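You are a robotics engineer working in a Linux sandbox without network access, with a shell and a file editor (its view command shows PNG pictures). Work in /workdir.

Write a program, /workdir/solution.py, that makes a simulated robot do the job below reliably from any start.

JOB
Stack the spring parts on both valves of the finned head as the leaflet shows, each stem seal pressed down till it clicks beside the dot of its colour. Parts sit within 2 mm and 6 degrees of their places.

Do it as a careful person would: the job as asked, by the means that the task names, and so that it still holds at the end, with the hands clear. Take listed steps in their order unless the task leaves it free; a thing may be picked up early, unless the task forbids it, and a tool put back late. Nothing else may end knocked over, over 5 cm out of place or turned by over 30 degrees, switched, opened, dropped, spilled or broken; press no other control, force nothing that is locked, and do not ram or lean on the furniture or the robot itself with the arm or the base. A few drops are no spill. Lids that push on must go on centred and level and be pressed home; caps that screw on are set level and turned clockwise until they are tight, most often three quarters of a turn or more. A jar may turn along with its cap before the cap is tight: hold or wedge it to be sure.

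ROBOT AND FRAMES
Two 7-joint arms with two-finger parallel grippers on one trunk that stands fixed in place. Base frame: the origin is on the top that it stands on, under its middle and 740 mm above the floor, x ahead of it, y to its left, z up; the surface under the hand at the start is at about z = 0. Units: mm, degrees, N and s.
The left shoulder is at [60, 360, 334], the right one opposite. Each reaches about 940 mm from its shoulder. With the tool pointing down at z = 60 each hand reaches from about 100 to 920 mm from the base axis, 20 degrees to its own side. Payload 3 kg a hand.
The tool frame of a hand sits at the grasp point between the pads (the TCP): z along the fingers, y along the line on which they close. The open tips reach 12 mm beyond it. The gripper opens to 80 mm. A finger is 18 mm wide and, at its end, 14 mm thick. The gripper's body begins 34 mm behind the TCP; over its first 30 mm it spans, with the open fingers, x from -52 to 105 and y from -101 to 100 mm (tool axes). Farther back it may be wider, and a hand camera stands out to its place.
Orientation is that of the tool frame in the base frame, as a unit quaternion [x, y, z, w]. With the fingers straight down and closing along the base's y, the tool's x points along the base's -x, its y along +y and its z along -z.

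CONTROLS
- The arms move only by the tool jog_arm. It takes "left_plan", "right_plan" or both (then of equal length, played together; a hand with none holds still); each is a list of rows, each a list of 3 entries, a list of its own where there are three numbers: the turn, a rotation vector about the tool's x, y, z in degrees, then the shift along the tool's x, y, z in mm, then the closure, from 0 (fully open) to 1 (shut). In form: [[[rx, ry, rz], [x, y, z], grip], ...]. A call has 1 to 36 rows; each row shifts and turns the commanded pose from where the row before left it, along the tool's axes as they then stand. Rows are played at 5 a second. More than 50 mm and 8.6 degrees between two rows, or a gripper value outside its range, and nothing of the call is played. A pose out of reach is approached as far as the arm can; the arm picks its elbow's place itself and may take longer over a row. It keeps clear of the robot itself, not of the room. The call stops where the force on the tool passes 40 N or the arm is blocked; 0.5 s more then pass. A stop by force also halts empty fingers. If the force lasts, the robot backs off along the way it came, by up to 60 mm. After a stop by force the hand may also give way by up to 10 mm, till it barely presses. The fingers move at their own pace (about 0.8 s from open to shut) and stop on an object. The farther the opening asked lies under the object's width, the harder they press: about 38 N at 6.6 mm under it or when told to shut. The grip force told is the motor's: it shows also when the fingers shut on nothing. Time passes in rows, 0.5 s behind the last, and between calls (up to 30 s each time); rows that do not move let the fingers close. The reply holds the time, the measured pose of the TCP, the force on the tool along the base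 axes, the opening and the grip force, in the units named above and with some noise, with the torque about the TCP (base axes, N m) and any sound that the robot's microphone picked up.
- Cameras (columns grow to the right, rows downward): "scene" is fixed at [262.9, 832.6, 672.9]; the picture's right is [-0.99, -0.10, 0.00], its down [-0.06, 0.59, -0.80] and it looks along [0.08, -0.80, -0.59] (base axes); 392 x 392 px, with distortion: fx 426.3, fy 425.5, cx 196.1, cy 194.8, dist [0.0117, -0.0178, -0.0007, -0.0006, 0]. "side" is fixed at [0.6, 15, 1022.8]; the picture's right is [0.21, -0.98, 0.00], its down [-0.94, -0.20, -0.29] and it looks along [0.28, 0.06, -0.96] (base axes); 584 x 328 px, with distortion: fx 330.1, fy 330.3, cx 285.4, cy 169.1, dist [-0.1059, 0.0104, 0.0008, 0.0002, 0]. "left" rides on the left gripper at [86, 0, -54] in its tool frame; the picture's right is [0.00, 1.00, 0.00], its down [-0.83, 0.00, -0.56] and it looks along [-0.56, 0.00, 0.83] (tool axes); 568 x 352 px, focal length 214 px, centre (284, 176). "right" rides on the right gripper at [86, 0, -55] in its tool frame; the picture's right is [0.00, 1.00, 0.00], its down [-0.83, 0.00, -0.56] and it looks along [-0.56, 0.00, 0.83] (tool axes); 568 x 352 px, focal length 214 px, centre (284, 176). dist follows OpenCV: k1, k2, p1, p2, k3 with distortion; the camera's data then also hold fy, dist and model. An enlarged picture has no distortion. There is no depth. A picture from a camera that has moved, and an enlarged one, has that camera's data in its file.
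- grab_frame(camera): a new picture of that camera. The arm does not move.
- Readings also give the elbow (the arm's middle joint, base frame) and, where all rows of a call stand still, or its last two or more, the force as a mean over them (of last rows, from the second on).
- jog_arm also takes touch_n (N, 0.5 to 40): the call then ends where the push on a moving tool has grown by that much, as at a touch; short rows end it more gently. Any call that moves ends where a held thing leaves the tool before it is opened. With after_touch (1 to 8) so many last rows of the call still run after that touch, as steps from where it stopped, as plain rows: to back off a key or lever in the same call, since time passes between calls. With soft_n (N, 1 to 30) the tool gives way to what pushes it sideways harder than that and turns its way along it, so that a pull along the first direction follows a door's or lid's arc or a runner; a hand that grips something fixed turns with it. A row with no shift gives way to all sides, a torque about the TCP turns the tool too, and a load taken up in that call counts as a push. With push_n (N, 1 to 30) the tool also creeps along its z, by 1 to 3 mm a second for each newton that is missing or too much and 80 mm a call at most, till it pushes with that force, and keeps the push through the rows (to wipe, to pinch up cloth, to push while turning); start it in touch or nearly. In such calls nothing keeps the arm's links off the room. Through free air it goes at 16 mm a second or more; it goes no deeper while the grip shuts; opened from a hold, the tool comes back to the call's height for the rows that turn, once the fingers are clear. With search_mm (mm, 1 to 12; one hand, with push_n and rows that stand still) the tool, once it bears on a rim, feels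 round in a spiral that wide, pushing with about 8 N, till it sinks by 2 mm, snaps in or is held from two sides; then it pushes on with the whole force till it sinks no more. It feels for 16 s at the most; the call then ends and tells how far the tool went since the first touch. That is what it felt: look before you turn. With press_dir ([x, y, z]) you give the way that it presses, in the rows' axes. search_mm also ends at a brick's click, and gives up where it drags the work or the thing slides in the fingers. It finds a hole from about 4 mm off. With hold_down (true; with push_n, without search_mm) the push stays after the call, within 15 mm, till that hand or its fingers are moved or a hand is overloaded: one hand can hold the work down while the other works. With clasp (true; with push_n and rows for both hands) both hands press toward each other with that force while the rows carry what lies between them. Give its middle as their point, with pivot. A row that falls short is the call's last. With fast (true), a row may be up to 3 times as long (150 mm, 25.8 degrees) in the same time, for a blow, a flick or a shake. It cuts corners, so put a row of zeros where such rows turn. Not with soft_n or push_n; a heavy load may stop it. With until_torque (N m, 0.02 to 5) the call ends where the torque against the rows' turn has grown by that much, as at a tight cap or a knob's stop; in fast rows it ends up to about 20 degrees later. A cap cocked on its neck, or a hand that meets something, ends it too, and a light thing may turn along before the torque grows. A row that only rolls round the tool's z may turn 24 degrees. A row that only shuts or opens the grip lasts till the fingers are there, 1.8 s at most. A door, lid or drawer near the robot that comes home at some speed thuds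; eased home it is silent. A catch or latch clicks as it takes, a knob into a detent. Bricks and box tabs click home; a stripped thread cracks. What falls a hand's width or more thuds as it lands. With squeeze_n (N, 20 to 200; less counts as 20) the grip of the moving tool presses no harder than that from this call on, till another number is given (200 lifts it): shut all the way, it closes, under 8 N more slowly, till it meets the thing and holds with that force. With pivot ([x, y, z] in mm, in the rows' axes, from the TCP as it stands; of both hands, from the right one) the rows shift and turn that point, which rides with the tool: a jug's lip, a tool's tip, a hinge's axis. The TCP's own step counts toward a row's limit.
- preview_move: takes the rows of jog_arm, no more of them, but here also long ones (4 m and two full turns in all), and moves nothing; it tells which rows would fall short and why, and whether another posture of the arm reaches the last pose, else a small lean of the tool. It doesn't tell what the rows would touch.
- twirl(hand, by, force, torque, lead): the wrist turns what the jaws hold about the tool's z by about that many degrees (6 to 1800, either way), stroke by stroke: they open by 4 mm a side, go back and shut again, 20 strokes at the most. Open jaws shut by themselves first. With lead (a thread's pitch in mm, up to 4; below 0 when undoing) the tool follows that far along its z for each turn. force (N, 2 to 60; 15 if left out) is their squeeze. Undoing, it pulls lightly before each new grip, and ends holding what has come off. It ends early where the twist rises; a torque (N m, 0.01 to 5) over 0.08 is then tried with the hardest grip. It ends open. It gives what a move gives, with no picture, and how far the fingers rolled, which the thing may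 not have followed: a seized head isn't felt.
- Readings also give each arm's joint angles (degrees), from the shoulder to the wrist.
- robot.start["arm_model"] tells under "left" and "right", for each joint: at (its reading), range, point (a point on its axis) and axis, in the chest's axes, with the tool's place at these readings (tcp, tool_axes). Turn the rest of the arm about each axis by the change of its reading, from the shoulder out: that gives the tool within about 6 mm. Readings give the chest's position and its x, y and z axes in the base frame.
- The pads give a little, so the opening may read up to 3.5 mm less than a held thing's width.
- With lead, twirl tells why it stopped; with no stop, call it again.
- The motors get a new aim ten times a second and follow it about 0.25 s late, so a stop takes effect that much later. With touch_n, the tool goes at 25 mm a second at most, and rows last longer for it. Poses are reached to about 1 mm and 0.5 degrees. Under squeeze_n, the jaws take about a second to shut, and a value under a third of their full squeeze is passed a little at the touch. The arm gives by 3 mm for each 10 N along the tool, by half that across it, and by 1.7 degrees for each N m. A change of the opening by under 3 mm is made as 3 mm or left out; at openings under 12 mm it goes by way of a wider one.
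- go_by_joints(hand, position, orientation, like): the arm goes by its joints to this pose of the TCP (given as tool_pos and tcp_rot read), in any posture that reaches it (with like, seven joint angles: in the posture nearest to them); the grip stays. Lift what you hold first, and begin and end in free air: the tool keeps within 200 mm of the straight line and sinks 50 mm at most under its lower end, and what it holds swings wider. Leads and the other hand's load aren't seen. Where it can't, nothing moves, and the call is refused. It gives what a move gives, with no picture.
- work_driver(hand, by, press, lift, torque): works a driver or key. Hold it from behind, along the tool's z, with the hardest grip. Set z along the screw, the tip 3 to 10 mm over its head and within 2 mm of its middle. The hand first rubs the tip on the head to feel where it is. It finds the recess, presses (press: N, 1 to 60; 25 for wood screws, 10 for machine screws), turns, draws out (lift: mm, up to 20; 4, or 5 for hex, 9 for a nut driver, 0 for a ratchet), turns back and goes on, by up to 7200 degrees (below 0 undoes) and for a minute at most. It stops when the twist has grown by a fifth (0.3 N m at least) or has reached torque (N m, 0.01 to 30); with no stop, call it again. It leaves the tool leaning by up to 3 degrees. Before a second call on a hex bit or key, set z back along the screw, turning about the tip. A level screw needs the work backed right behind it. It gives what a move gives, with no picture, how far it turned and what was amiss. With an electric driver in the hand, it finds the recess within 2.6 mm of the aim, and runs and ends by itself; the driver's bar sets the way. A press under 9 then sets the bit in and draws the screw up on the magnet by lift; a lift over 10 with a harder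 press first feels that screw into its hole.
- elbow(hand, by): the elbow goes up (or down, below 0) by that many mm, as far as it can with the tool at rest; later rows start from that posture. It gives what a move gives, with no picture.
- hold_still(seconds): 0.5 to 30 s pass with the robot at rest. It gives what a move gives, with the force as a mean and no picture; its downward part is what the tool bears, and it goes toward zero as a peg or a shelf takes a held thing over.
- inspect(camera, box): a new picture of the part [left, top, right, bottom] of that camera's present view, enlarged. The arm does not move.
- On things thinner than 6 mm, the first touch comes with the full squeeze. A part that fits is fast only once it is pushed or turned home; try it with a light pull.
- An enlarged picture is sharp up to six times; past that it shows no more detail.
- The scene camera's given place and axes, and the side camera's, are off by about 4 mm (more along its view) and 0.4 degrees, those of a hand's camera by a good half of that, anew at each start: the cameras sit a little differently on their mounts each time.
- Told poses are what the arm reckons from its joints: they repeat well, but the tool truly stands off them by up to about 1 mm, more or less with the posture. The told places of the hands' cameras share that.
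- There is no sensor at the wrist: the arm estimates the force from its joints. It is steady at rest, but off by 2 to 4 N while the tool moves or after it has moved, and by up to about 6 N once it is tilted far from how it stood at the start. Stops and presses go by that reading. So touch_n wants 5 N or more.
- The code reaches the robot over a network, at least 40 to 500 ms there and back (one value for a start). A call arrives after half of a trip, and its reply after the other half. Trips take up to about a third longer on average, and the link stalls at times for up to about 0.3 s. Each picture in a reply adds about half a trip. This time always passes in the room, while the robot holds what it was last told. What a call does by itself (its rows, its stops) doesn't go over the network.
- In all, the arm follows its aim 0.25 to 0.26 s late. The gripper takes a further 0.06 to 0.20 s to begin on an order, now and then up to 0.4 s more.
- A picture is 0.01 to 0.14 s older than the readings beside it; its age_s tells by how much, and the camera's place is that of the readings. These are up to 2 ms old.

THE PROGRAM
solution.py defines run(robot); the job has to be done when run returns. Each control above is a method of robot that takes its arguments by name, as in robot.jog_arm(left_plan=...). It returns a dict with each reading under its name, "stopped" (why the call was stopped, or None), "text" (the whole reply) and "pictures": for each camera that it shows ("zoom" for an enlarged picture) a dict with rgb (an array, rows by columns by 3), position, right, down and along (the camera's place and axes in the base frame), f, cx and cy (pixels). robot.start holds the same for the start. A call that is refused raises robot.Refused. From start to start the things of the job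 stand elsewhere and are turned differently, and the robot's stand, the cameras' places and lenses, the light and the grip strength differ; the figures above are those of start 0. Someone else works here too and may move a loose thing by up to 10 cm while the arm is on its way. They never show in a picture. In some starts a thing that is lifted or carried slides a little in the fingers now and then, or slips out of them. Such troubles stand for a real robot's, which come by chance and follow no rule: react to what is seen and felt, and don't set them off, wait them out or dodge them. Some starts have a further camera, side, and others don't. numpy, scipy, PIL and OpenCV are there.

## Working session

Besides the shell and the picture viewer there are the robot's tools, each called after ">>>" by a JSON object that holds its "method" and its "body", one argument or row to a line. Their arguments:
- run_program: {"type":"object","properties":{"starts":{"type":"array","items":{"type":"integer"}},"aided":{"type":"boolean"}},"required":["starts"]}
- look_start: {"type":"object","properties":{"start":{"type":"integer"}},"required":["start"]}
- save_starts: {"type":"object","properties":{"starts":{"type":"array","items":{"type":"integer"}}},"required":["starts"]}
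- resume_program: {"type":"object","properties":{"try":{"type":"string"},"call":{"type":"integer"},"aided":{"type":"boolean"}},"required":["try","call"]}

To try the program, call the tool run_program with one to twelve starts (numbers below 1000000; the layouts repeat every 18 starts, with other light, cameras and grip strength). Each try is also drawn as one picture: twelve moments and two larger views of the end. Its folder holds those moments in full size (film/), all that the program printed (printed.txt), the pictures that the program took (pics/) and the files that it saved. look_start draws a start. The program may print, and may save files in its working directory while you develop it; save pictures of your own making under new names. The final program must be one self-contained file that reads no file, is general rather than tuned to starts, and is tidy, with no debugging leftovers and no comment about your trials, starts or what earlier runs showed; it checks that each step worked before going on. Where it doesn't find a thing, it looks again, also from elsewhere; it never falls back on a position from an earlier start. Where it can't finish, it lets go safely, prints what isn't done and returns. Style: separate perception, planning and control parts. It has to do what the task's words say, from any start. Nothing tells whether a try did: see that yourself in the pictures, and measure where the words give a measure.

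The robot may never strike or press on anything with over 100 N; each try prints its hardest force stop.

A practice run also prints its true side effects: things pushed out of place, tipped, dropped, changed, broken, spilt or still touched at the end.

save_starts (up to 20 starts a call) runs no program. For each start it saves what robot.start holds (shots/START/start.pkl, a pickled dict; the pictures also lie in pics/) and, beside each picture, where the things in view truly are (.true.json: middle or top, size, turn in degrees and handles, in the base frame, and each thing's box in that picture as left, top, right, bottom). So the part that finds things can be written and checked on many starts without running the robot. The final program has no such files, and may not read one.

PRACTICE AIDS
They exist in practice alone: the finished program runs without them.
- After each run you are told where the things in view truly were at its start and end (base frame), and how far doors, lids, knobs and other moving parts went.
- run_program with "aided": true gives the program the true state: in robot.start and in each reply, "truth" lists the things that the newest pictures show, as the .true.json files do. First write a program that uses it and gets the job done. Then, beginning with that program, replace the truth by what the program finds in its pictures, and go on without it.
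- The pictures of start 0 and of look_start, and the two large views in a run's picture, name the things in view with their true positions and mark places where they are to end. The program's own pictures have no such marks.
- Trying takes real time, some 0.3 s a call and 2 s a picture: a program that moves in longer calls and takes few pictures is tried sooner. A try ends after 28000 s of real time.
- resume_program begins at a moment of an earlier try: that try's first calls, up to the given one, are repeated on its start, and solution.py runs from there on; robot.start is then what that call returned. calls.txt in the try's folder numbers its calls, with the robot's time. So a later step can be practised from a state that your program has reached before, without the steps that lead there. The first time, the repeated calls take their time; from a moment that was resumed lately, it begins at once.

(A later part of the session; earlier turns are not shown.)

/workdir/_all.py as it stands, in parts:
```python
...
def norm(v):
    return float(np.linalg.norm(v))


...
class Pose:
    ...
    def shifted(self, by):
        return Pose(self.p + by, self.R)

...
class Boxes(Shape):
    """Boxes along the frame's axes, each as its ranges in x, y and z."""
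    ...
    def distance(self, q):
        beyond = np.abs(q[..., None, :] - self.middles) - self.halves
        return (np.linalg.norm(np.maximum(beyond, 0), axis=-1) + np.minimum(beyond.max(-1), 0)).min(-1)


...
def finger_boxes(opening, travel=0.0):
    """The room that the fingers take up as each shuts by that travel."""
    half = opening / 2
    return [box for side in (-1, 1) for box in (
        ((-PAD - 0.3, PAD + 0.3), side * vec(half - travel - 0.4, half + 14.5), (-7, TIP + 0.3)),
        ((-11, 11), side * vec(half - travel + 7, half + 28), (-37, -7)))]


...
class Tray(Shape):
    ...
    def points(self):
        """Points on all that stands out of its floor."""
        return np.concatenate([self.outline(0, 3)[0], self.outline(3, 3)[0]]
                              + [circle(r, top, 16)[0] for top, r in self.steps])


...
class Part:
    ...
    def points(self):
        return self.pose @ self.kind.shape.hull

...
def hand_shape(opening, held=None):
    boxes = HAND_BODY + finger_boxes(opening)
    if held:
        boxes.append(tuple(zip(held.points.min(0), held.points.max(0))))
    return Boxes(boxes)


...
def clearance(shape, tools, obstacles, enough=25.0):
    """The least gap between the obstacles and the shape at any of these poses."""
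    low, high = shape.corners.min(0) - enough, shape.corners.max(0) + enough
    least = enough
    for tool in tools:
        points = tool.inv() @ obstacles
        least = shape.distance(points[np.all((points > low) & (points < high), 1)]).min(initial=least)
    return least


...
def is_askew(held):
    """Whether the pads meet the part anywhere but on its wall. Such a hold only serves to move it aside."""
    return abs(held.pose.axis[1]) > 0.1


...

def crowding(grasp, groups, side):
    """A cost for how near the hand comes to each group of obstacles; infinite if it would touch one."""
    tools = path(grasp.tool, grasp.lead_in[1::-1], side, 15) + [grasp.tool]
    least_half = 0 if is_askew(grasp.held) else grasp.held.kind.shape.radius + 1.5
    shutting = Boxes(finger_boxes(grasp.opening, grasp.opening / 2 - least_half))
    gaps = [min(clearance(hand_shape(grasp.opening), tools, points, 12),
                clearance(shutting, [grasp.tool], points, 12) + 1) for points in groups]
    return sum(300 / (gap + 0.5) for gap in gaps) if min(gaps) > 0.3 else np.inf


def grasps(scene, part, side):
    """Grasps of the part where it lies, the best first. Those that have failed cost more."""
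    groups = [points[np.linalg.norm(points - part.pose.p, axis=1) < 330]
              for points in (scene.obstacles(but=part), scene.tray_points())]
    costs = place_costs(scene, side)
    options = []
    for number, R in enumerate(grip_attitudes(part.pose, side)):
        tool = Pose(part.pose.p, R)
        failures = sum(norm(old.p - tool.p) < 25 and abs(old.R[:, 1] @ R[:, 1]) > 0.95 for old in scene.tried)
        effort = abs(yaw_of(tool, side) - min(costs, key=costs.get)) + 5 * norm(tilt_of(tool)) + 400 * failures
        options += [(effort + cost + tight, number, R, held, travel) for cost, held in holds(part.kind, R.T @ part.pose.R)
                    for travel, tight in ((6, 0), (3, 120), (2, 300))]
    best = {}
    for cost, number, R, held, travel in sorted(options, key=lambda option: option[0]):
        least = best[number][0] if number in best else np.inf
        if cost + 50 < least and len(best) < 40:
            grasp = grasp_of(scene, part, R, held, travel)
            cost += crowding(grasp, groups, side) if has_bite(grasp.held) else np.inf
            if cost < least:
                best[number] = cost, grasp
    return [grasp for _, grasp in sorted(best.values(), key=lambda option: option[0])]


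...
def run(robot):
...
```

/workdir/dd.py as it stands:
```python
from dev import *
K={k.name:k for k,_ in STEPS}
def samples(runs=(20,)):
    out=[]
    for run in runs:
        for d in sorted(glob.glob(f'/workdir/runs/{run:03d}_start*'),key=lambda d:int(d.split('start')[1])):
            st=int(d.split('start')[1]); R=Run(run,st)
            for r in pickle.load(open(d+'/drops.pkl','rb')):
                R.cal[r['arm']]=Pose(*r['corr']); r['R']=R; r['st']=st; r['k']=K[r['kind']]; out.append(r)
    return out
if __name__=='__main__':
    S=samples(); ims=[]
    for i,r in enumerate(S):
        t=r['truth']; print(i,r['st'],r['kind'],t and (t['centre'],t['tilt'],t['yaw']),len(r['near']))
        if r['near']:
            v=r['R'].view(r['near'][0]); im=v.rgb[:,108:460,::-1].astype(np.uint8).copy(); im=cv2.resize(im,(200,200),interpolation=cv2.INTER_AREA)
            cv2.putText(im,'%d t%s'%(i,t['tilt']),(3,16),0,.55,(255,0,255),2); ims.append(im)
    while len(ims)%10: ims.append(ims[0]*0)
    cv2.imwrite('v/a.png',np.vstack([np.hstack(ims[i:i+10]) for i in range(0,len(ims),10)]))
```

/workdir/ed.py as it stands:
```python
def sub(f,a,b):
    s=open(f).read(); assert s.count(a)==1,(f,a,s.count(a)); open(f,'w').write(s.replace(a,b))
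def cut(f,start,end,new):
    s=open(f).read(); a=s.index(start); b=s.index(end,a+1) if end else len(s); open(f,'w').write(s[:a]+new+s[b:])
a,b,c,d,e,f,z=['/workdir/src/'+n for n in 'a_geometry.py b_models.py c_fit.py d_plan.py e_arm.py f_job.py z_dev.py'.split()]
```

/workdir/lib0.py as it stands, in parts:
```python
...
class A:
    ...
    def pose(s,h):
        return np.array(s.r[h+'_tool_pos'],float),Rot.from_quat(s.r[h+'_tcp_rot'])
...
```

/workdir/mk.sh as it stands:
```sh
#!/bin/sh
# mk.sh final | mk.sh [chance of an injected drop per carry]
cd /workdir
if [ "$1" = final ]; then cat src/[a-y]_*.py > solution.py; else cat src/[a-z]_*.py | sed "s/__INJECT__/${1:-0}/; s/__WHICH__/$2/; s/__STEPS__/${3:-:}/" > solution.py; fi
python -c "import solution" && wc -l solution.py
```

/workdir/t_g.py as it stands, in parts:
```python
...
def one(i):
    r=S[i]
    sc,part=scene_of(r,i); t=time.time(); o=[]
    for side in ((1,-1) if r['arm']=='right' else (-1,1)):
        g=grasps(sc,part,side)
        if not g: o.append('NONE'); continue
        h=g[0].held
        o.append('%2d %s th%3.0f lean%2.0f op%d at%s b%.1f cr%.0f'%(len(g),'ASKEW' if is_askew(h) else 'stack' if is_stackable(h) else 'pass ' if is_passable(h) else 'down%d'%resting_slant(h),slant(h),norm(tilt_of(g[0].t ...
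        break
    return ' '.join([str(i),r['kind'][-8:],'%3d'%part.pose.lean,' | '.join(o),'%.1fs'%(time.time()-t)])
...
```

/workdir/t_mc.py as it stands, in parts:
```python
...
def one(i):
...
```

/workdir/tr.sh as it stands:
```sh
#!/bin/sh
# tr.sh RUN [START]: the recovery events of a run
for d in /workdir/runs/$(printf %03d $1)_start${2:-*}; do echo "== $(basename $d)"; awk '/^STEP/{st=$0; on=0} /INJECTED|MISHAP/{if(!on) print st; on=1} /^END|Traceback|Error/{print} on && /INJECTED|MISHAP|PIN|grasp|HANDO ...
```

```bash
cd /workdir; python - <<'E'
from ed import *
cut(d,"def crowding(","def grasps(",'''def crowding(grasp, groups):
    """A cost for how near the hand comes to each group of obstacles; infinite if it would touch one."""
    far, near, last = grasp.lead_in
    least_half = 0 if is_askew(grasp.held) else grasp.held.kind.shape.radius + 1.5
    shutting, hand = Boxes(finger_boxes(grasp.opening, grasp.opening / 2 - least_half)), hand_shape(grasp.opening)
    gaps = np.full(len(groups), 12.0)
    for shape, tool, grace in [(shutting, last, 1)] + [(hand, tool, 0) for tool in (last, near, near.shifted(Z * 15), far)]:
        gaps = np.minimum(gaps, [clearance(shape, [tool], points, 12) + grace for points in groups])
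        if gaps.min() < 0.3:
            return np.inf
    return np.sum(300 / (gaps + 0.5))


''')
sub(d,"crowding(grasp, groups, side) if","crowding(grasp, groups) if")
sub(d,"points[np.linalg.norm(points - part.pose.p, axis=1) < 330]","points[np.linalg.norm((points - part.pose.p)[:, :2], axis=1) < 130 + points[:, 2]]")
sub(d,'''        least = shape.distance(points[np.all((points > low) & (points < high), 1)]).min(initial=least)''','''        least = shape.distance(points[np.all((points > low) & (points < high), 1)]).min(initial=least)''')
E
sed -i 's/sc.tray_points()\],side)/sc.tray_points()])/' t_g.py
python - <<'E'
import t_mc,cProfile,pstats
cProfile.run('print(t_mc.one(130))','/tmp/p'); pstats.Stats('/tmp/p').sort_stats('cumtime').print_stats(12)
E
```

```text
(130, 'ing seat', np.int64(180), 'tray', array([146.,   5.]), 'NONE', 10)
Fri Dec 25 16:03:34 2026    /tmp/p

         5972968 function calls (5972954 primitive calls) in 9.752 seconds

   Ordered by: cumulative time
   List reduced from 317 to 12 due to restriction <12>

   ncalls  tottime  percall  cumtime  percall filename:lineno(function)
        1    0.000    0.000    9.757    9.757 {built-in method builtins.exec}
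        1    0.000    0.000    9.757    9.757 <string>:1(<module>)
        1    0.007    0.007    9.757    9.757 /workdir/t_mc.py:19(one)
        2    0.091    0.046    9.743    4.872 /workdir/_all.py:1086(grasps)
    12954    0.146    0.000    5.109    0.000 /workdir/_all.py:1073(crowding)
    25908    0.765    0.000    3.226    0.000 /workdir/_all.py:916(clearance)
    18972    0.269    0.000    2.711    0.000 /workdir/_all.py:1065(grasp_of)
    44880    0.498    0.000    2.153    0.000 /workdir/_all.py:220(__init__)
   512431    1.993    0.000    1.993    0.000 {method 'reduce' of 'numpy.ufunc' objects}
    31926    0.037    0.000    1.970    0.000 /workdir/_all.py:904(hand_shape)
     6630    0.060    0.000    1.081    0.000 /workdir/_all.py:1048(holds)
    25908    0.365    0.000    1.073    0.000 /workdir/_all.py:230(distance)
```

```bash
cd /workdir; ./mk.sh 1 seal 2:4
```

```text
1853 solution.py
```

>>> {"method": "run_program", "body": {
  "starts": [4,6,7,10,11]
}}

```text
start 4: the program ran to its end; ended at 1655 s after 1494 calls; force stops 1, the hardest at 40 N; side effects: none; picture: runs/028_start4/film.png
truly, at the start (base frame, mm): finned head middle [261.0, -9.0, 54.0], turned -10.0 degrees; spring seat middle [272.0, 155.0, 16.0], turned -90.0 degrees; inner spring middle [284.0, -232.0, 23.0], turned -79.0 degrees; outer spring middle [297.0, -301.0, 25.0], turned -79.0 degrees; spring retainer middle [272.0, 265.0, 16.0], turned -90.0 degrees; spring seat middle [328.0, 155.0, 16.0], turned -90.0 degrees; inner spring middle [339.0, -221.0, 23.0], turned -79.0 degrees; outer spring middle [352.0, -290.0, 25.0], turned -79.0 degrees; spring retainer middle [328.0, 265.0, 16.0], turned -90.0 degrees; green stem seal middle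 [272.0, 210.0, 11.0], turned -90.0 degrees; red stem seal middle [328.0, 210.0, 11.0], turned -90.0 degrees; spring leaflet middle [574.0, 79.0, 133.0], turned -87.0 degrees; seal tray middle [300.0, 210.0, 9.0], turned -90.0 degrees
truly, at the end (base frame, mm): finned head middle [261.0, -11.0, 54.0], turned -11.0 degrees; spring seat middle [271.0, 155.0, 16.0], turned -90.0 degrees; inner spring middle [284.0, -232.0, 23.0], turned -79.0 degrees; outer spring middle [297.0, -301.0, 25.0], turned -79.0 degrees; spring retainer middle [272.0, 265.0, 16.0], turned -90.0 degrees; spring seat middle [327.0, 155.0, 16.0], turned -90.0 degrees; inner spring middle [339.0, -221.0, 23.0], turned -79.0 degrees; outer spring middle [352.0, -290.0, 25.0], turned -79.0 degrees; spring retainer middle [328.0, 265.0, 16.0], turned -90.0 degrees; green stem seal middle [232.0, -5.0, 72.0], turned 57.0 degrees; red stem seal middle [289.0, -16.0, 71.0], turned -121.0 degrees; spring tray middle [318.0, -261.0, 8.0], turned -79.0 degrees; spring leaflet middle [574.0, 79.0, 133.0], turned -87.0 degrees; seal tray middle [300.0, 210.0, 9.0], turned -90.0 degrees
truly, parts that move: blue mailer left outer wall turns from 90 (shut) to 0 (open) degrees: -0 at the start, -0 to -0 on the way, -0 at the end; blue mailer left front ear turns from 90 (shut) to 0 (open) degrees: -0 at the start, -0 to -0 on the way, -0 at the end; blue mailer front wall turns from 90 (shut) to 0 (open) degrees: 0 at the start, 0 to 0 on the way, 0 at the end
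Looking again: the red stem seal slipped out of the fingers
Looking again: the right hand met something
Looking again: the red stem seal slipped out of the fingers
Looking again: the fingers missed the red stem seal
Looking again: the green stem seal slipped out of the fingers
Looking again: the green stem seal can't be found
Looking again: the green stem seal can't be found
Looking again: the green stem seal can't be found
Looking again: the green stem seal can't be found
Looking again: the green stem seal can't be found
Looking again: the fingers missed the green stem seal
Looking again: the green stem seal slipped out of the fingers
Giving up: the green stem seal can't be brought home. Not done: green stem seal by the green dot

start 6: the program ran to its end; ended at 454 s after 300 calls; force stops 0; side effects: none; picture: runs/028_start6/film.png
truly, at the start (base frame, mm): finned head middle [309.0, -42.0, 54.0], turned 90.0 degrees; spring seat middle [222.0, 105.0, 16.0], turned -90.0 degrees; inner spring middle [229.0, -308.0, 23.0], turned -55.0 degrees; outer spring middle [270.0, -365.0, 25.0], turned -55.0 degrees; spring retainer middle [222.0, 215.0, 16.0], turned -90.0 degrees; spring seat middle [278.0, 105.0, 16.0], turned -90.0 degrees; inner spring middle [275.0, -275.0, 23.0], turned -55.0 degrees; outer spring middle [316.0, -333.0, 25.0], turned -55.0 degrees; spring retainer middle [278.0, 215.0, 16.0], turned -90.0 degrees; green stem seal middle [222.0, 160.0, 11.0], turned -90.0 degrees; red stem seal middle [278.0, 160.0, 11.0], turned -90.0 degrees; spring leaflet middle [536.0, -36.0, 133.0], turned -100.0 degrees; spring tray middle [272.0, -320.0, 8.0], turned -55.0 degrees; seal tray middle [250.0, 160.0, 9.0],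 turned -90.0 degrees
truly, at the end (base frame, mm): finned head middle [308.0, -44.0, 54.0], turned 90.0 degrees; spring seat middle [222.0, 102.0, 16.0], turned -64.0 degrees; inner spring middle [229.0, -308.0, 23.0], turned -55.0 degrees; outer spring middle [270.0, -365.0, 25.0], turned -55.0 degrees; spring retainer middle [220.0, 215.0, 16.0], turned -91.0 degrees; spring seat middle [273.0, 104.0, 16.0], turned -91.0 degrees; inner spring middle [275.0, -275.0, 23.0], turned -55.0 degrees; outer spring middle [316.0, -333.0, 25.0], turned -55.0 degrees; spring retainer middle [276.0, 214.0, 16.0], turned -91.0 degrees; green stem seal middle [308.0, -73.0, 71.0], turned -124.0 degrees; red stem seal middle [308.0, -15.0, 71.0], turned -80.0 degrees; spring leaflet middle [536.0, -36.0, 133.0], turned -100.0 degrees; seal tray middle [247.0, 159.0, 9.0], turned -91.0 degrees
Looking again: the red stem seal slipped out of the fingers
Looking again: the green stem seal slipped out of the fingers
Looking again: the green stem seal slipped out of the fingers
Looking again: the fingers missed the green stem seal

start 7: the program ran to its end; ended at 324 s after 233 calls; force stops 2, the hardest at 40 N; side effects: none; picture: runs/028_start7/film.png
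truly, at the start (base frame, mm): finned head middle [282.0, -105.0, 54.0], turned 3.0 degrees; spring seat middle [272.0, 55.0, 16.0], turned -90.0 degrees; inner spring middle [260.0, -275.0, 23.0], turned -94.0 degrees; outer spring middle [255.0, -344.0, 25.0], turned -94.0 degrees; spring retainer middle [272.0, 165.0, 16.0], turned -90.0 degrees; spring seat middle [328.0, 55.0, 16.0], turned -90.0 degrees; inner spring middle [316.0, -279.0, 23.0], turned -94.0 degrees; outer spring middle [311.0, -348.0, 25.0], turned -94.0 degrees; spring retainer middle [328.0, 165.0, 16.0], turned -90.0 degrees; green stem seal middle [272.0, 110.0, 11.0], turned -90.0 degrees; red stem seal middle [328.0, 110.0, 11.0], turned -90.0 degrees; spring leaflet middle [521.0, -174.0, 133.0], turned -83.0 degrees; spring tray middle [285.0, -311.0, 8.0], turned -94.0 degrees; seal tray middle [300.0, 110.0, 9.0], turned -90.0 degrees
truly, at the end (base frame, mm): finned head middle [281.0, -106.0, 54.0], turned 3.0 degrees; spring seat middle [271.0, 55.0, 16.0], turned -90.0 degrees; inner spring middle [260.0, -275.0, 23.0], turned -94.0 degrees; outer spring middle [255.0, -344.0, 25.0], turned -94.0 degrees; spring retainer middle [271.0, 165.0, 16.0], turned -90.0 degrees; spring seat middle [327.0, 54.0, 16.0], turned -90.0 degrees; inner spring middle [316.0, -279.0, 23.0], turned -94.0 degrees; outer spring middle [311.0, -348.0, 25.0], turned -94.0 degrees; spring retainer middle [327.0, 164.0, 16.0], turned -90.0 degrees; green stem seal middle [252.0, -107.0, 71.0], turned 163.0 degrees; red stem seal middle [310.0, -104.0, 71.0], turned -108.0 degrees; seal tray middle [299.0, 110.0, 9.0], turned -90.0 degrees; spring leaflet middle [521.0, -174.0, 133.0], turned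 -83.0 degrees
Looking again: the red stem seal slipped out of the fingers
Looking again: the green stem seal slipped out of the fingers

start 10: the program ran to its end; ended at 309 s after 217 calls; force stops 1, the hardest at 40 N; side effects: none; picture: runs/028_start10/film.png
truly, at the start (base frame, mm): finned head middle [306.0, -11.0, 54.0], turned 73.0 degrees; spring seat middle [222.0, 155.0, 16.0], turned -90.0 degrees; inner spring middle [221.0, -211.0, 23.0], turned -80.0 degrees; outer spring middle [233.0, -280.0, 25.0], turned -80.0 degrees; spring retainer middle [222.0, 265.0, 16.0], turned -90.0 degrees; spring seat middle [278.0, 155.0, 16.0], turned -90.0 degrees; inner spring middle [276.0, -201.0, 23.0], turned -80.0 degrees; outer spring middle [288.0, -270.0, 25.0], turned -80.0 degrees; spring retainer middle [278.0, 265.0, 16.0], turned -90.0 degrees; green stem seal middle [222.0, 210.0, 11.0], turned -90.0 degrees; red stem seal middle [278.0, 210.0, 11.0], turned -90.0 degrees; spring leaflet middle [528.0, -74.0, 133.0], turned -81.0 degrees; spring tray middle [255.0, -240.0, 8.0], turned -80.0 degrees; seal tray middle [250.0, 210.0, 9.0], turned -90.0 degrees
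truly, at the end (base frame, mm): finned head middle [305.0, -12.0, 54.0], turned 73.0 degrees; spring seat middle [222.0, 155.0, 16.0], turned -90.0 degrees; inner spring middle [221.0, -211.0, 23.0], turned -80.0 degrees; outer spring middle [233.0, -280.0, 25.0], turned -80.0 degrees; spring retainer middle [222.0, 265.0, 16.0], turned -90.0 degrees; spring seat middle [278.0, 155.0, 16.0], turned -90.0 degrees; inner spring middle [276.0, -201.0, 23.0], turned -80.0 degrees; outer spring middle [288.0, -270.0, 25.0], turned -80.0 degrees; spring retainer middle [278.0, 265.0, 16.0], turned -90.0 degrees; green stem seal middle [297.0, -39.0, 71.0], turned -121.0 degrees; red stem seal middle [314.0, 16.0, 71.0], turned -102.0 degrees; spring leaflet middle [528.0, -74.0, 133.0], turned -81.0 degrees; seal tray middle [250.0, 210.0, 9.0], turned -90.0 degrees; spring tray middle [255.0, -240.0, 8.0], turned -80.0 degrees
Looking again: the red stem seal slipped out of the fingers
Looking again: the green stem seal slipped out of the fingers

start 11: the program ran to its end; ended at 1504 s after 1267 calls; force stops 1, the hardest at 40 N; side effects: inlet stem seal is still touched; picture: runs/028_start11/film.png
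truly, at the start (base frame, mm): finned head middle [326.0, -25.0, 54.0], turned 31.0 degrees; spring seat middle [261.0, 157.0, 16.0], turned -92.0 degrees; inner spring middle [272.0, -199.0, 23.0], turned -110.0 degrees; outer spring middle [249.0, -265.0, 25.0], turned -110.0 degrees; spring retainer middle [265.0, 267.0, 16.0], turned -92.0 degrees; spring seat middle [317.0, 155.0, 16.0], turned -92.0 degrees; inner spring middle [325.0, -218.0, 23.0], turned -110.0 degrees; outer spring middle [301.0, -284.0, 25.0], turned -110.0 degrees; spring retainer middle [321.0, 265.0, 16.0], turned -92.0 degrees; green stem seal middle [263.0, 212.0, 11.0], turned -92.0 degrees; red stem seal middle [319.0, 210.0, 11.0], turned -92.0 degrees; spring leaflet middle [561.0, 57.0, 133.0], turned -87.0 degrees; seal tray middle [291.0, 211.0, 9.0], turned -92.0 degrees; spring tray middle [287.0, -242.0, 8.0], turned -110.0 degrees
truly, at the end (base frame, mm): finned head middle [326.0, -25.0, 54.0], turned 31.0 degrees; spring seat middle [261.0, 157.0, 16.0], turned -92.0 degrees; inner spring middle [272.0, -199.0, 23.0], turned -110.0 degrees; outer spring middle [249.0, -265.0, 25.0], turned -110.0 degrees; spring retainer middle [265.0, 267.0, 16.0], turned -92.0 degrees; spring seat middle [317.0, 155.0, 16.0], turned -92.0 degrees; inner spring middle [325.0, -218.0, 23.0], turned -110.0 degrees; outer spring middle [301.0, -284.0, 25.0], turned -110.0 degrees; spring retainer middle [321.0, 265.0, 16.0], turned -92.0 degrees; green stem seal middle [295.0, 0.0, 371.0], turned -52.0 degrees; red stem seal middle [351.0, -10.0, 71.0], turned -63.0 degrees; spring leaflet middle [561.0, 57.0, 133.0], turned -87.0 degrees; seal tray middle [291.0, 211.0, 9.0],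 turned -92.0 degrees; spring tray middle [287.0, -242.0, 8.0], turned -110.0 degrees
Looking again: the red stem seal slipped out of the fingers
Looking again: the green stem seal slipped out of the fingers
Looking again: the green stem seal slipped out of the fingers
Looking again: the green stem seal slipped out of the fingers
Looking again: the green stem seal can't be found
Looking again: the green stem seal can't be found
Looking again: the green stem seal can't be found
Looking again: the green stem seal can't be found
Looking again: the right hand was stopped on its way
Giving up: the green stem seal can't be brought home. Not done: green stem seal by the green dot
```

```bash
cd /workdir; sed -i "s/SETDOWN|search|shut|push_n/SETDOWN|shut|push_n|passed its|held s|touch_n.: 14/; s/cut -c1-150/grep -v -E 'PIN.* no s 0.[012]' | sed \"s,the force on the tool,,; s,(the readings.*,,\" | cut -c1-130/" tr.sh; for s in 7 10 6; do ./tr.sh 28 $s; done
```

```text
== 028_start7
STEP red seal red #3 t [4.2]
 INJECTED DROP #87 2 12 [328.6 109.9 130.91]
!! MISHAP #88 the red seal slipped out of the fingers
 #106 PIN red seal OK s 0.71 t 0.91 [328.87 110.02 15.68] lean 18.6 px 5.7
 grasp #110 right [329.17 112.94 23.95] yaw 119 tilt 20 open 12 inhand [0. 0. 8.77] slant 1 bite 5.5
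 shut #114 14.6 8.2
 #120 held s 0.67 [-0.58 0.27 9.67] tilt [-0.05 -1.39] kept [-0.58 0.27 9.67]
 #124 right {'touch_n': 14} [311.8, -102.9, 80.8] F [1.0, 4.8, 3.0] w 14.6 8.5 
 shut #128 14.6 8.1
 #129 right {'push_n': 25} [311.2, -103.1, 72.7] F [-0.7, -4.4, 4.2] w 14.6 7.6 snap  passed its limit at 40 N 
STEP green seal green #134 t [170.7]
 INJECTED DROP #145 3 12 [270.26 84.85 131.41]
!! MISHAP #146 the green seal slipped out of the fingers
 #164 PIN green seal OK s 0.67 t 1.78 [273.77 103.93 16.72] lean 53.1 px 5.8
 grasp #168 right [274.91 101.15 23.09] yaw 97 tilt 25 open 12 inhand [0. 0. 7.04] slant 28 bite 7.2
 shut #172 13.0 4.3
 SETDOWN #173 inhand [0.56 0. 6.8 ] slant 28 bite 7.5
 #197 PIN green seal OK s 0.68 t 0.91 [434.71 180.03 6.52] lean 0.3 px 5.5
 grasp #201 right [434.71 180.03 14.52] yaw 90 tilt 0 open 12 inhand [0. 0. 8.] slant 0 bite 6.2
 shut #205 13.2 3.2
 #211 held s 0.44 [0.56 0.04 9.55] tilt [0.08 0.09] kept [0.56 0.04 9.55]
 #215 right {'touch_n': 14} [253.2, -105.5, 80.5] F [1.0, 1.0, 1.7] w 14.6 8.8 
 shut #219 14.6 7.7
 #220 right {'push_n': 25} [253.3, -104.9, 72.9] F [-2.3, -5.0, 26.5] w 14.6 9.0 
 shut #224 14.3 7.2
 #225 right {'push_n': 30} [252.7, -105.4, 72.5] F [2.2, -1.7, 1.4] w 14.6 7.6 snap  passed its limit at 40 N 
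END real 227 s cpu 27 s #233
== 028_start10
STEP red seal red #3 t [5.5]
 INJECTED DROP #85 2 11 [278.9 211.3 131.69]
!! MISHAP #86 the red seal slipped out of the fingers
 #104 PIN red seal OK s 0.71 t 0.90 [278.9 211.45 15.02] lean 14.5 px 5.6
 grasp #108 right [277.65 213.53 23.92] yaw 179 tilt 15 open 12 inhand [0. 0. 9.23] slant 2 bite 5.2
 shut #112 14.8 8.6
 #118 held s 0.63 [ 0.42 -0.09 11.04] tilt [ 1.09 -3.86] kept [ 0.42 -0.09 11.04]
 #123 held s 0.62 [ 0.73 -0.18 11.09] tilt [ 1.5 -3.92] kept [ 0.73 -0.18 11.09]
 #127 right {'touch_n': 14} [314.1, 17.5, 103.4] F [-0.1, -2.6, -2.2] w 14.2 9.4  changed by as much as was asked; the c
 #128 right {'touch_n': 14} [313.9, 17.7, 82.7] F [0.9, -1.7, 1.3] w 15.0 10.6 
 shut #134 14.5 27.0
 #135 right {'push_n': 25} [314.1, 17.7, 81.1] F [-4.1, -9.5, 26.2] w 14.5 26.6 snap 
STEP green seal green #140 t [189.1]
 INJECTED DROP #151 2 14 [222.8 210.9 131.46]
!! MISHAP #152 the green seal slipped out of the fingers
 #170 PIN green seal OK s 0.70 t 1.46 [222.46 210.84 15.15] lean 15.3 px 5.6
 grasp #174 right [220.39 210.03 22.83] yaw 195 tilt 16 open 12 inhand [0. 0. 8.] slant 1 bite 6.5
 shut #178 12.8 3.5
 #184 held s 0.49 [ 0.47 -0.86 7.85] tilt [-0.24 -3.32] kept [ 0.47 -0.86 7.85]
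 #189 held s 0.49 [ 0.57 -0.68 7.47] tilt [-0.27 -4.08] kept [ 0.57 -0.68 7.47]
 #193 right {'touch_n': 14} [296.8, -38.2, 79.8] F [0.9, -2.0, 4.4] w 14.5 8.7 
 shut #197 14.5 8.3
 #198 right {'push_n': 25} [297.1, -37.9, 73.8] F [-1.3, -9.5, 24.8] w 14.5 10.9 
 shut #202 14.5 7.7
 #203 right {'push_n': 30} [296.8, -37.9, 73.9] F [0.0, -1.6, 1.6] w 14.5 7.4  passed its limit at 40 N 
 shut #207 14.5 8.3
 #208 right {'push_n': 30} [297.0, -37.9, 74.0] F [-2.1, -11.1, 30.6] w 14.8 6.0 snap 
END real 217 s cpu 21 s #217
== 028_start6
STEP red seal red #3 t [5.4]
 INJECTED DROP #87 1 11 [277.3 160.6 111.93]
!! MISHAP #88 the red seal slipped out of the fingers
 #106 PIN red seal OK s 0.71 t 0.88 [277.64 160.27 14.87] lean 14.7 px 5.6
 grasp #110 right [278.77 162.23 23.49] yaw 150 tilt 15 open 12 inhand [0. 0. 8.91] slant 0 bite 5.5
 shut #116 14.0 37.3
 #122 held s 0.74 [ 0.71 -0.27 8.55] tilt [-0.32 -0.2 ] kept [ 0.71 -0.27 8.55]
 #126 right {'touch_n': 14} [307.5, -13.1, 81.5] F [-0.5, -0.5, 2.7] w 14.0 37.1  changed by as much as was asked; the c
 #127 right {'push_n': 25} [307.9, -13.1, 79.8] F [-5.9, -4.7, 24.2] w 14.0 37.9 snap 
STEP green seal green #132 t [185.0]
 INJECTED DROP #145 2 13 [221.3 160.3 130.76]
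!! MISHAP #146 the green seal slipped out of the fingers
 #164 PIN green seal OK s 0.64 t 1.03 [222.53 159.82 15.39] lean 24.0 px 5.6
 grasp #168 right [226.71 160.25 23.99] yaw 208 tilt 26 open 12 inhand [0. 0. 9.57] slant 2 bite 4.8
 shut #172 13.2 3.6
 INJECTED DROP #175 4 14 [243.02 113.94 135.79]
!! MISHAP #176 the green seal slipped out of the fingers
 #210 PIN green seal OK s 0.68 t 0.83 [233.71 123.59 11.03] lean 0.7 px 5.5
 grasp #214 right [233.71 123.59 19.03] yaw 210 tilt 0 open 12 inhand [0. 0. 8.] slant 0 bite 6.2
 shut #218 13.2 3.1
 #224 held s 0.40 [-0.79 -0.7 6.75] tilt [-0.33 0.45] kept [-0.79 -0.7 6.75]
 #228 right {'touch_n': 14} [310.1, -70.8, 110.9] F [0.4, 0.8, 0.0] w 14.6 13.0  changed by as much as was asked; the c
 #229 right {'touch_n': 14} [309.4, -71.5, 100.2] F [0.1, 0.4, 0.7] w 14.2 11.6  changed by as much as was asked; the c
!! MISHAP #234 the fingers missed the green seal
 #252 PIN green seal OK s 0.51 t 1.83 [307.6 -71.06 104.39] lean 27.9 px 6.7
 grasp #268 left [304.12 -71.74 111.56] yaw -192 tilt 26 open 12 inhand [0. 0. 8.] slant 2 bite 6.5
 shut #274 14.2 36.4
 #280 held s 0.66 [0.06 0.04 8.1 ] tilt [ 0.34 -3.94] kept [0.06 0.04 8.1 ]
 #285 held s 0.64 [0.08 0.01 8.04] tilt [ 0.48 -3.76] kept [0.08 0.01 8.04]
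 #289 left {'touch_n': 14} [307.5, -72.0, 113.4] F [-0.8, -1.0, 1.4] w 14.2 36.8  changed by as much as was asked; the c
 #290 left {'touch_n': 14} [308.0, -70.8, 80.5] F [-0.9, -0.8, 6.8] w 14.2 36.7 
 #291 left {'push_n': 25} [307.8, -71.0, 78.3] F [-2.1, 5.2, 24.9] w 14.2 36.4 snap 
END real 325 s cpu 43 s #300
```

```bash
cd /workdir; for s in 4 11; do ./tr.sh 28 $s | awk '/PIN.* no /{n++; if(n>7) next} {print}' ; done
```

```text
== 028_start4
STEP red seal red #3 t [4.8]
 INJECTED DROP #85 8 13 [305.06 75.31 132.59]
!! MISHAP #86 the red seal slipped out of the fingers
 #120 PIN red seal OK s 0.64 t 0.75 [307.82 78.43 6.2 ] lean 0.7 px 5.3
 grasp #124 right [307.82 78.43 14.2 ] yaw 45 tilt 0 open 12 inhand [0. 0. 8.] slant 0 bite 6.5
!! MISHAP #126 the right hand met something
 #145 PIN red seal OK s 0.65 t 0.66 [307.76 78.46 6.01] lean 0.5 px 5.4
 grasp #149 right [308.34 80.64 13.89] yaw 75 tilt 16 open 12 inhand [0. 0. 8.19] slant 16 bite 6.0
 #151 right {'touch_n': 8} [307.9, 80.7, 14.6] F [0.9, -0.2, 1.6] w 27.2 0.1  passed its limit at 40 N 
 shut #153 13.0 3.3
 INJECTED DROP #156 7 8 [290.23 -12.26 133.44]
!! MISHAP #157 the red seal slipped out of the fingers
 #199 PIN red seal OK s 0.71 t 1.10 [289.45 -14.82 103.91] lean 29.0 px 6.4
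 grasp #202 right [288.36 -18.37 110.99] yaw 102 tilt 28 open 12 inhand [0. 0. 8.] slant 1 bite 6.5
 shut #206 14.4 9.3
 #212 held s 0.73 [0.38 0.43 7.73] tilt [ 0.26 -1.96] kept [0.38 0.43 7.73]
 #216 right {'touch_n': 14} [290.8, -13.1, 111.7] F [1.0, -1.8, 0.5] w 14.4 9.6  changed by as much as was asked; the c
 #217 right {'touch_n': 14} [290.4, -13.7, 98.9] F [0.8, -2.8, -1.2] w 14.0 8.3  changed by as much as was asked; the c
!! MISHAP #222 the fingers missed the red seal
 #240 PIN red seal OK s 0.74 t 1.10 [289.48 -15.97 102.6 ] lean 17.1 px 6.6
 grasp #243 right [290.41 -13.94 110.29] yaw 75 tilt 16 open 12 inhand [0. 0. 8.] slant 1 bite 6.5
 shut #249 14.0 39.3
 #255 held s 0.73 [0.19 0.47 7.84] tilt [0.18 0.76] kept [0.19 0.47 7.84]
 #259 right {'touch_n': 14} [290.2, -15.1, 113.1] F [1.3, -0.2, 3.4] w 14.0 39.5  changed by as much as was asked; the c
 #260 right {'touch_n': 14} [290.2, -15.0, 113.0] F [1.3, 0.0, 0.9] w 14.0 38.9  changed by as much as was asked; the c
 #261 right {'push_n': 25} [290.1, -15.4, 79.7] F [-1.3, -5.3, 10.6] w 14.0 38.7 
 shut #265 14.4 9.5
 #266 right {'push_n': 30} [290.2, -14.2, 72.9] F [-3.0, -7.6, 28.8] w 14.4 9.5 
 shut #271 14.4 8.2
 #272 right {'push_n': 30} [290.1, -14.1, 72.8] F [-2.7, -7.3, 30.4] w 14.4 11.5 snap 
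STEP green seal green #277 t [371.3]
 INJECTED DROP #288 6 12 [254.09 115.23 131.84]
!! MISHAP #289 the green seal slipped out of the fingers
 #323 PIN green seal no s 0.58 t 0.05 [255.09 50.3 29.9 ] lean 99.6 px 5.8
 #339 PIN green seal no s 0.62 t -0.57 [289.62 -15.49 71.38] lean 1.1 px 5.3
 #417 PIN green seal no s 0.36 t 0.17 [ 297.32 -292.97 36.97] lean 113.1 px 5.8
 #461 PIN green seal no s 0.36 t 0.23 [ 292.77 -308.06 31.37] lean 89.4 px 5.4
!! MISHAP #479 the green seal can't be found
 #513 PIN green seal no s 0.57 t 0.05 [253.83 49.96 27.43] lean 99.1 px 5.7
 #529 PIN green seal no s 0.64 t -0.57 [289.31 -15.57 71.2 ] lean 0.4 px 5.3
 #537 PIN green seal no s 0.31 t 0.01 [235.82 -12.82 98.81] lean 86.8 px 6.4
!! MISHAP #706 the green seal can't be found
!! MISHAP #894 the green seal can't be found
!! MISHAP #1143 the green seal can't be found
!! MISHAP #1335 the green seal can't be found
 #1360 PIN green seal OK s 0.52 t 1.35 [254.51 64.78 5.85] lean 179.6 px 5.3
 grasp #1364 right [255.97 70.22 14.86] yaw 75 tilt 32 open 12 inhand [ 0. 0. 10.63] slant 148 bite 6.8
 shut #1368 13.2 2.4
 SETDOWN #1369 inhand [-0.35 -0. 11.13] slant 148 bite 6.2
 #1403 PIN green seal OK s 0.57 t 1.34 [324.81 360.66 5.66] lean 179.0 px 5.5
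 grasp #1407 right [324.81 360.66 18.86] yaw 75 tilt 0 open 12 inhand [ 0. 0. 13.2] slant 180 bite 5.0
 shut #1411 13.2 3.7
 SETDOWN #1412 inhand [-0.1 -0. 12.27] slant 180 bite 5.8
 #1436 PIN green seal OK s 0.61 t 1.34 [319.05 359.96 5.41] lean 178.8 px 5.5
 grasp #1440 right [319.05 359.96 18.61] yaw 45 tilt 0 open 12 inhand [-0. -0. 13.2] slant 180 bite 5.0
 shut #1444 12.8 3.7
 HANDOVER #1445 inhand [-0.44 -0. 13.27] slant 180 bite 4.8
!! MISHAP #1458 the fingers missed the green seal
 HANDOVER #1468 inhand [-0.44 -0. 13.27] slant 180 bite 4.8
 shut #1478 13.6 4.1
 handed #1482 inhand [-0.83 -0. 11.21] slant 3 bite 3.2
 #1487 held s 0.52 [-0.71 0.17 12.7 ] tilt [ 0.04 -0.73] kept [-0.71 0.17 12.7 ]
 INJECTED DROP #1489 0 1 [231.54 -5.35 137.66]
!! MISHAP #1490 the green seal slipped out of the fingers
!! MISHAP #1490 the green seal can't be brought home
END real 1362 s cpu 294 s #1494
== 028_start11
STEP red seal red #3 t [4.8]
 INJECTED DROP #87 2 12 [319.4 210.4 130.8]
!! MISHAP #88 the red seal slipped out of the fingers
 #106 PIN red seal OK s 0.68 t 0.66 [319.07 211.19 10.95] lean 0.3 px 5.6
 grasp #110 right [319.07 211.19 18.95] yaw 90 tilt 0 open 12 inhand [0. 0. 8.] slant 0 bite 6.5
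 shut #116 14.3 44.6
 #122 held s 0.71 [ 0.62 -0.12 7.2 ] tilt [-0.01 -0.33] kept [ 0.62 -0.12 7.2 ]
 #126 right {'touch_n': 14} [351.1, -9.3, 112.5] F [-1.3, -1.9, 1.6] w 14.3 43.8  changed by as much as was asked; the c
 #127 right {'touch_n': 14} [350.9, -9.4, 112.2] F [-2.0, -1.6, 0.9] w 14.3 43.4  changed by as much as was asked; the c
 #128 right {'push_n': 25} [350.8, -9.9, 78.7] F [-6.4, -8.1, 26.0] w 14.3 43.5 snap 
STEP green seal green #133 t [191.1]
 INJECTED DROP #146 10 14 [290.77 29.4 132.99]
!! MISHAP #147 the green seal slipped out of the fingers
 #173 PIN green seal OK s 0.51 t 1.02 [139.93 144.98 7.43] lean 90.0 px 5.4
 grasp #177 right [134.4 136.41 11.8 ] yaw 57 tilt 0 open 12 inhand [-10.2 -0. 4.37] slant 90 bite 4.5
 #179 right {'touch_n': 8} [134.0, 136.7, 12.6] F [-0.1, 0.4, -1.3] w 27.0 0.2  passed its limit at 40 N 
 shut #181 13.0 3.4
 HANDOVER #182 inhand [-10.05 -0. 5.06] slant 90 bite 4.5
 shut #192 12.5 2.4
 handed #195 inhand [-0.7 -0. 11.59] slant 0 bite 2.8
 INJECTED DROP #197 4 22 [331.44 -2.04 242.36]
!! MISHAP #198 the green seal slipped out of the fingers
 #244 PIN green seal OK s 0.52 t 1.47 [313.84 -52.21 63.64] lean 178.8 px 5.6
 grasp #247 left [313.84 -52.21 76.84] yaw -210 tilt 0 open 12 inhand [ 0. -0. 13.2] slant 180 bite 5.0
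 shut #251 12.5 4.7
 HANDOVER #252 inhand [-0.64 0. 13.14] slant 180 bite 5.0
 shut #262 13.5 5.8
 handed #265 inhand [-0.3 -0. 11.6] slant 2 bite 2.8
 #270 held s 0.50 [-0.24 0.07 12.21] tilt [ 0.2 -0.75] kept [-0.24 0.07 12.21]
 #274 right {'touch_n': 14} [301.5, -40.6, 83.7] F [-1.2, 0.3, -0.5] w 12.2 0.2 the held thing left the tool; the commanded pose i
!! MISHAP #274 the green seal slipped out of the fingers
 #324 PIN green seal no s 0.50 t -0.50 [351.03 -10.63 69.55] lean 173.2 px 5.4
!! MISHAP #544 the green seal can't be found
 #586 PIN green seal no s 0.60 t -0.45 [351.06 -10.25 71.4 ] lean 0.4 px 5.5
 #644 PIN green seal no s 0.30 t 0.13 [ 255.32 -271.61 15.13] lean 54.6 px 5.1
 #676 PIN green seal no s 0.31 t 0.13 [ 311.49 -287.7 13.61] lean 59.9 px 5.3
 #737 PIN green seal no s 0.40 t 0.01 [ 274.18 -199.44 34.57] lean 136.2 px 6.2
!! MISHAP #765 the green seal can't be found
 #799 PIN green seal no s 0.55 t -0.36 [350.99 -10.08 71.5 ] lean 0.4 px 5.5
 #807 PIN green seal no s 0.39 t -0.01 [ 326.9 -219.05 26.06] lean 166.2 px 5.8
!! MISHAP #1012 the green seal can't be found
!! MISHAP #1185 the green seal can't be found
!! MISHAP #1263 the right hand was stopped on its way
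!! MISHAP #1263 the green seal can't be brought home
END real 1498 s cpu 182 s #1267
```

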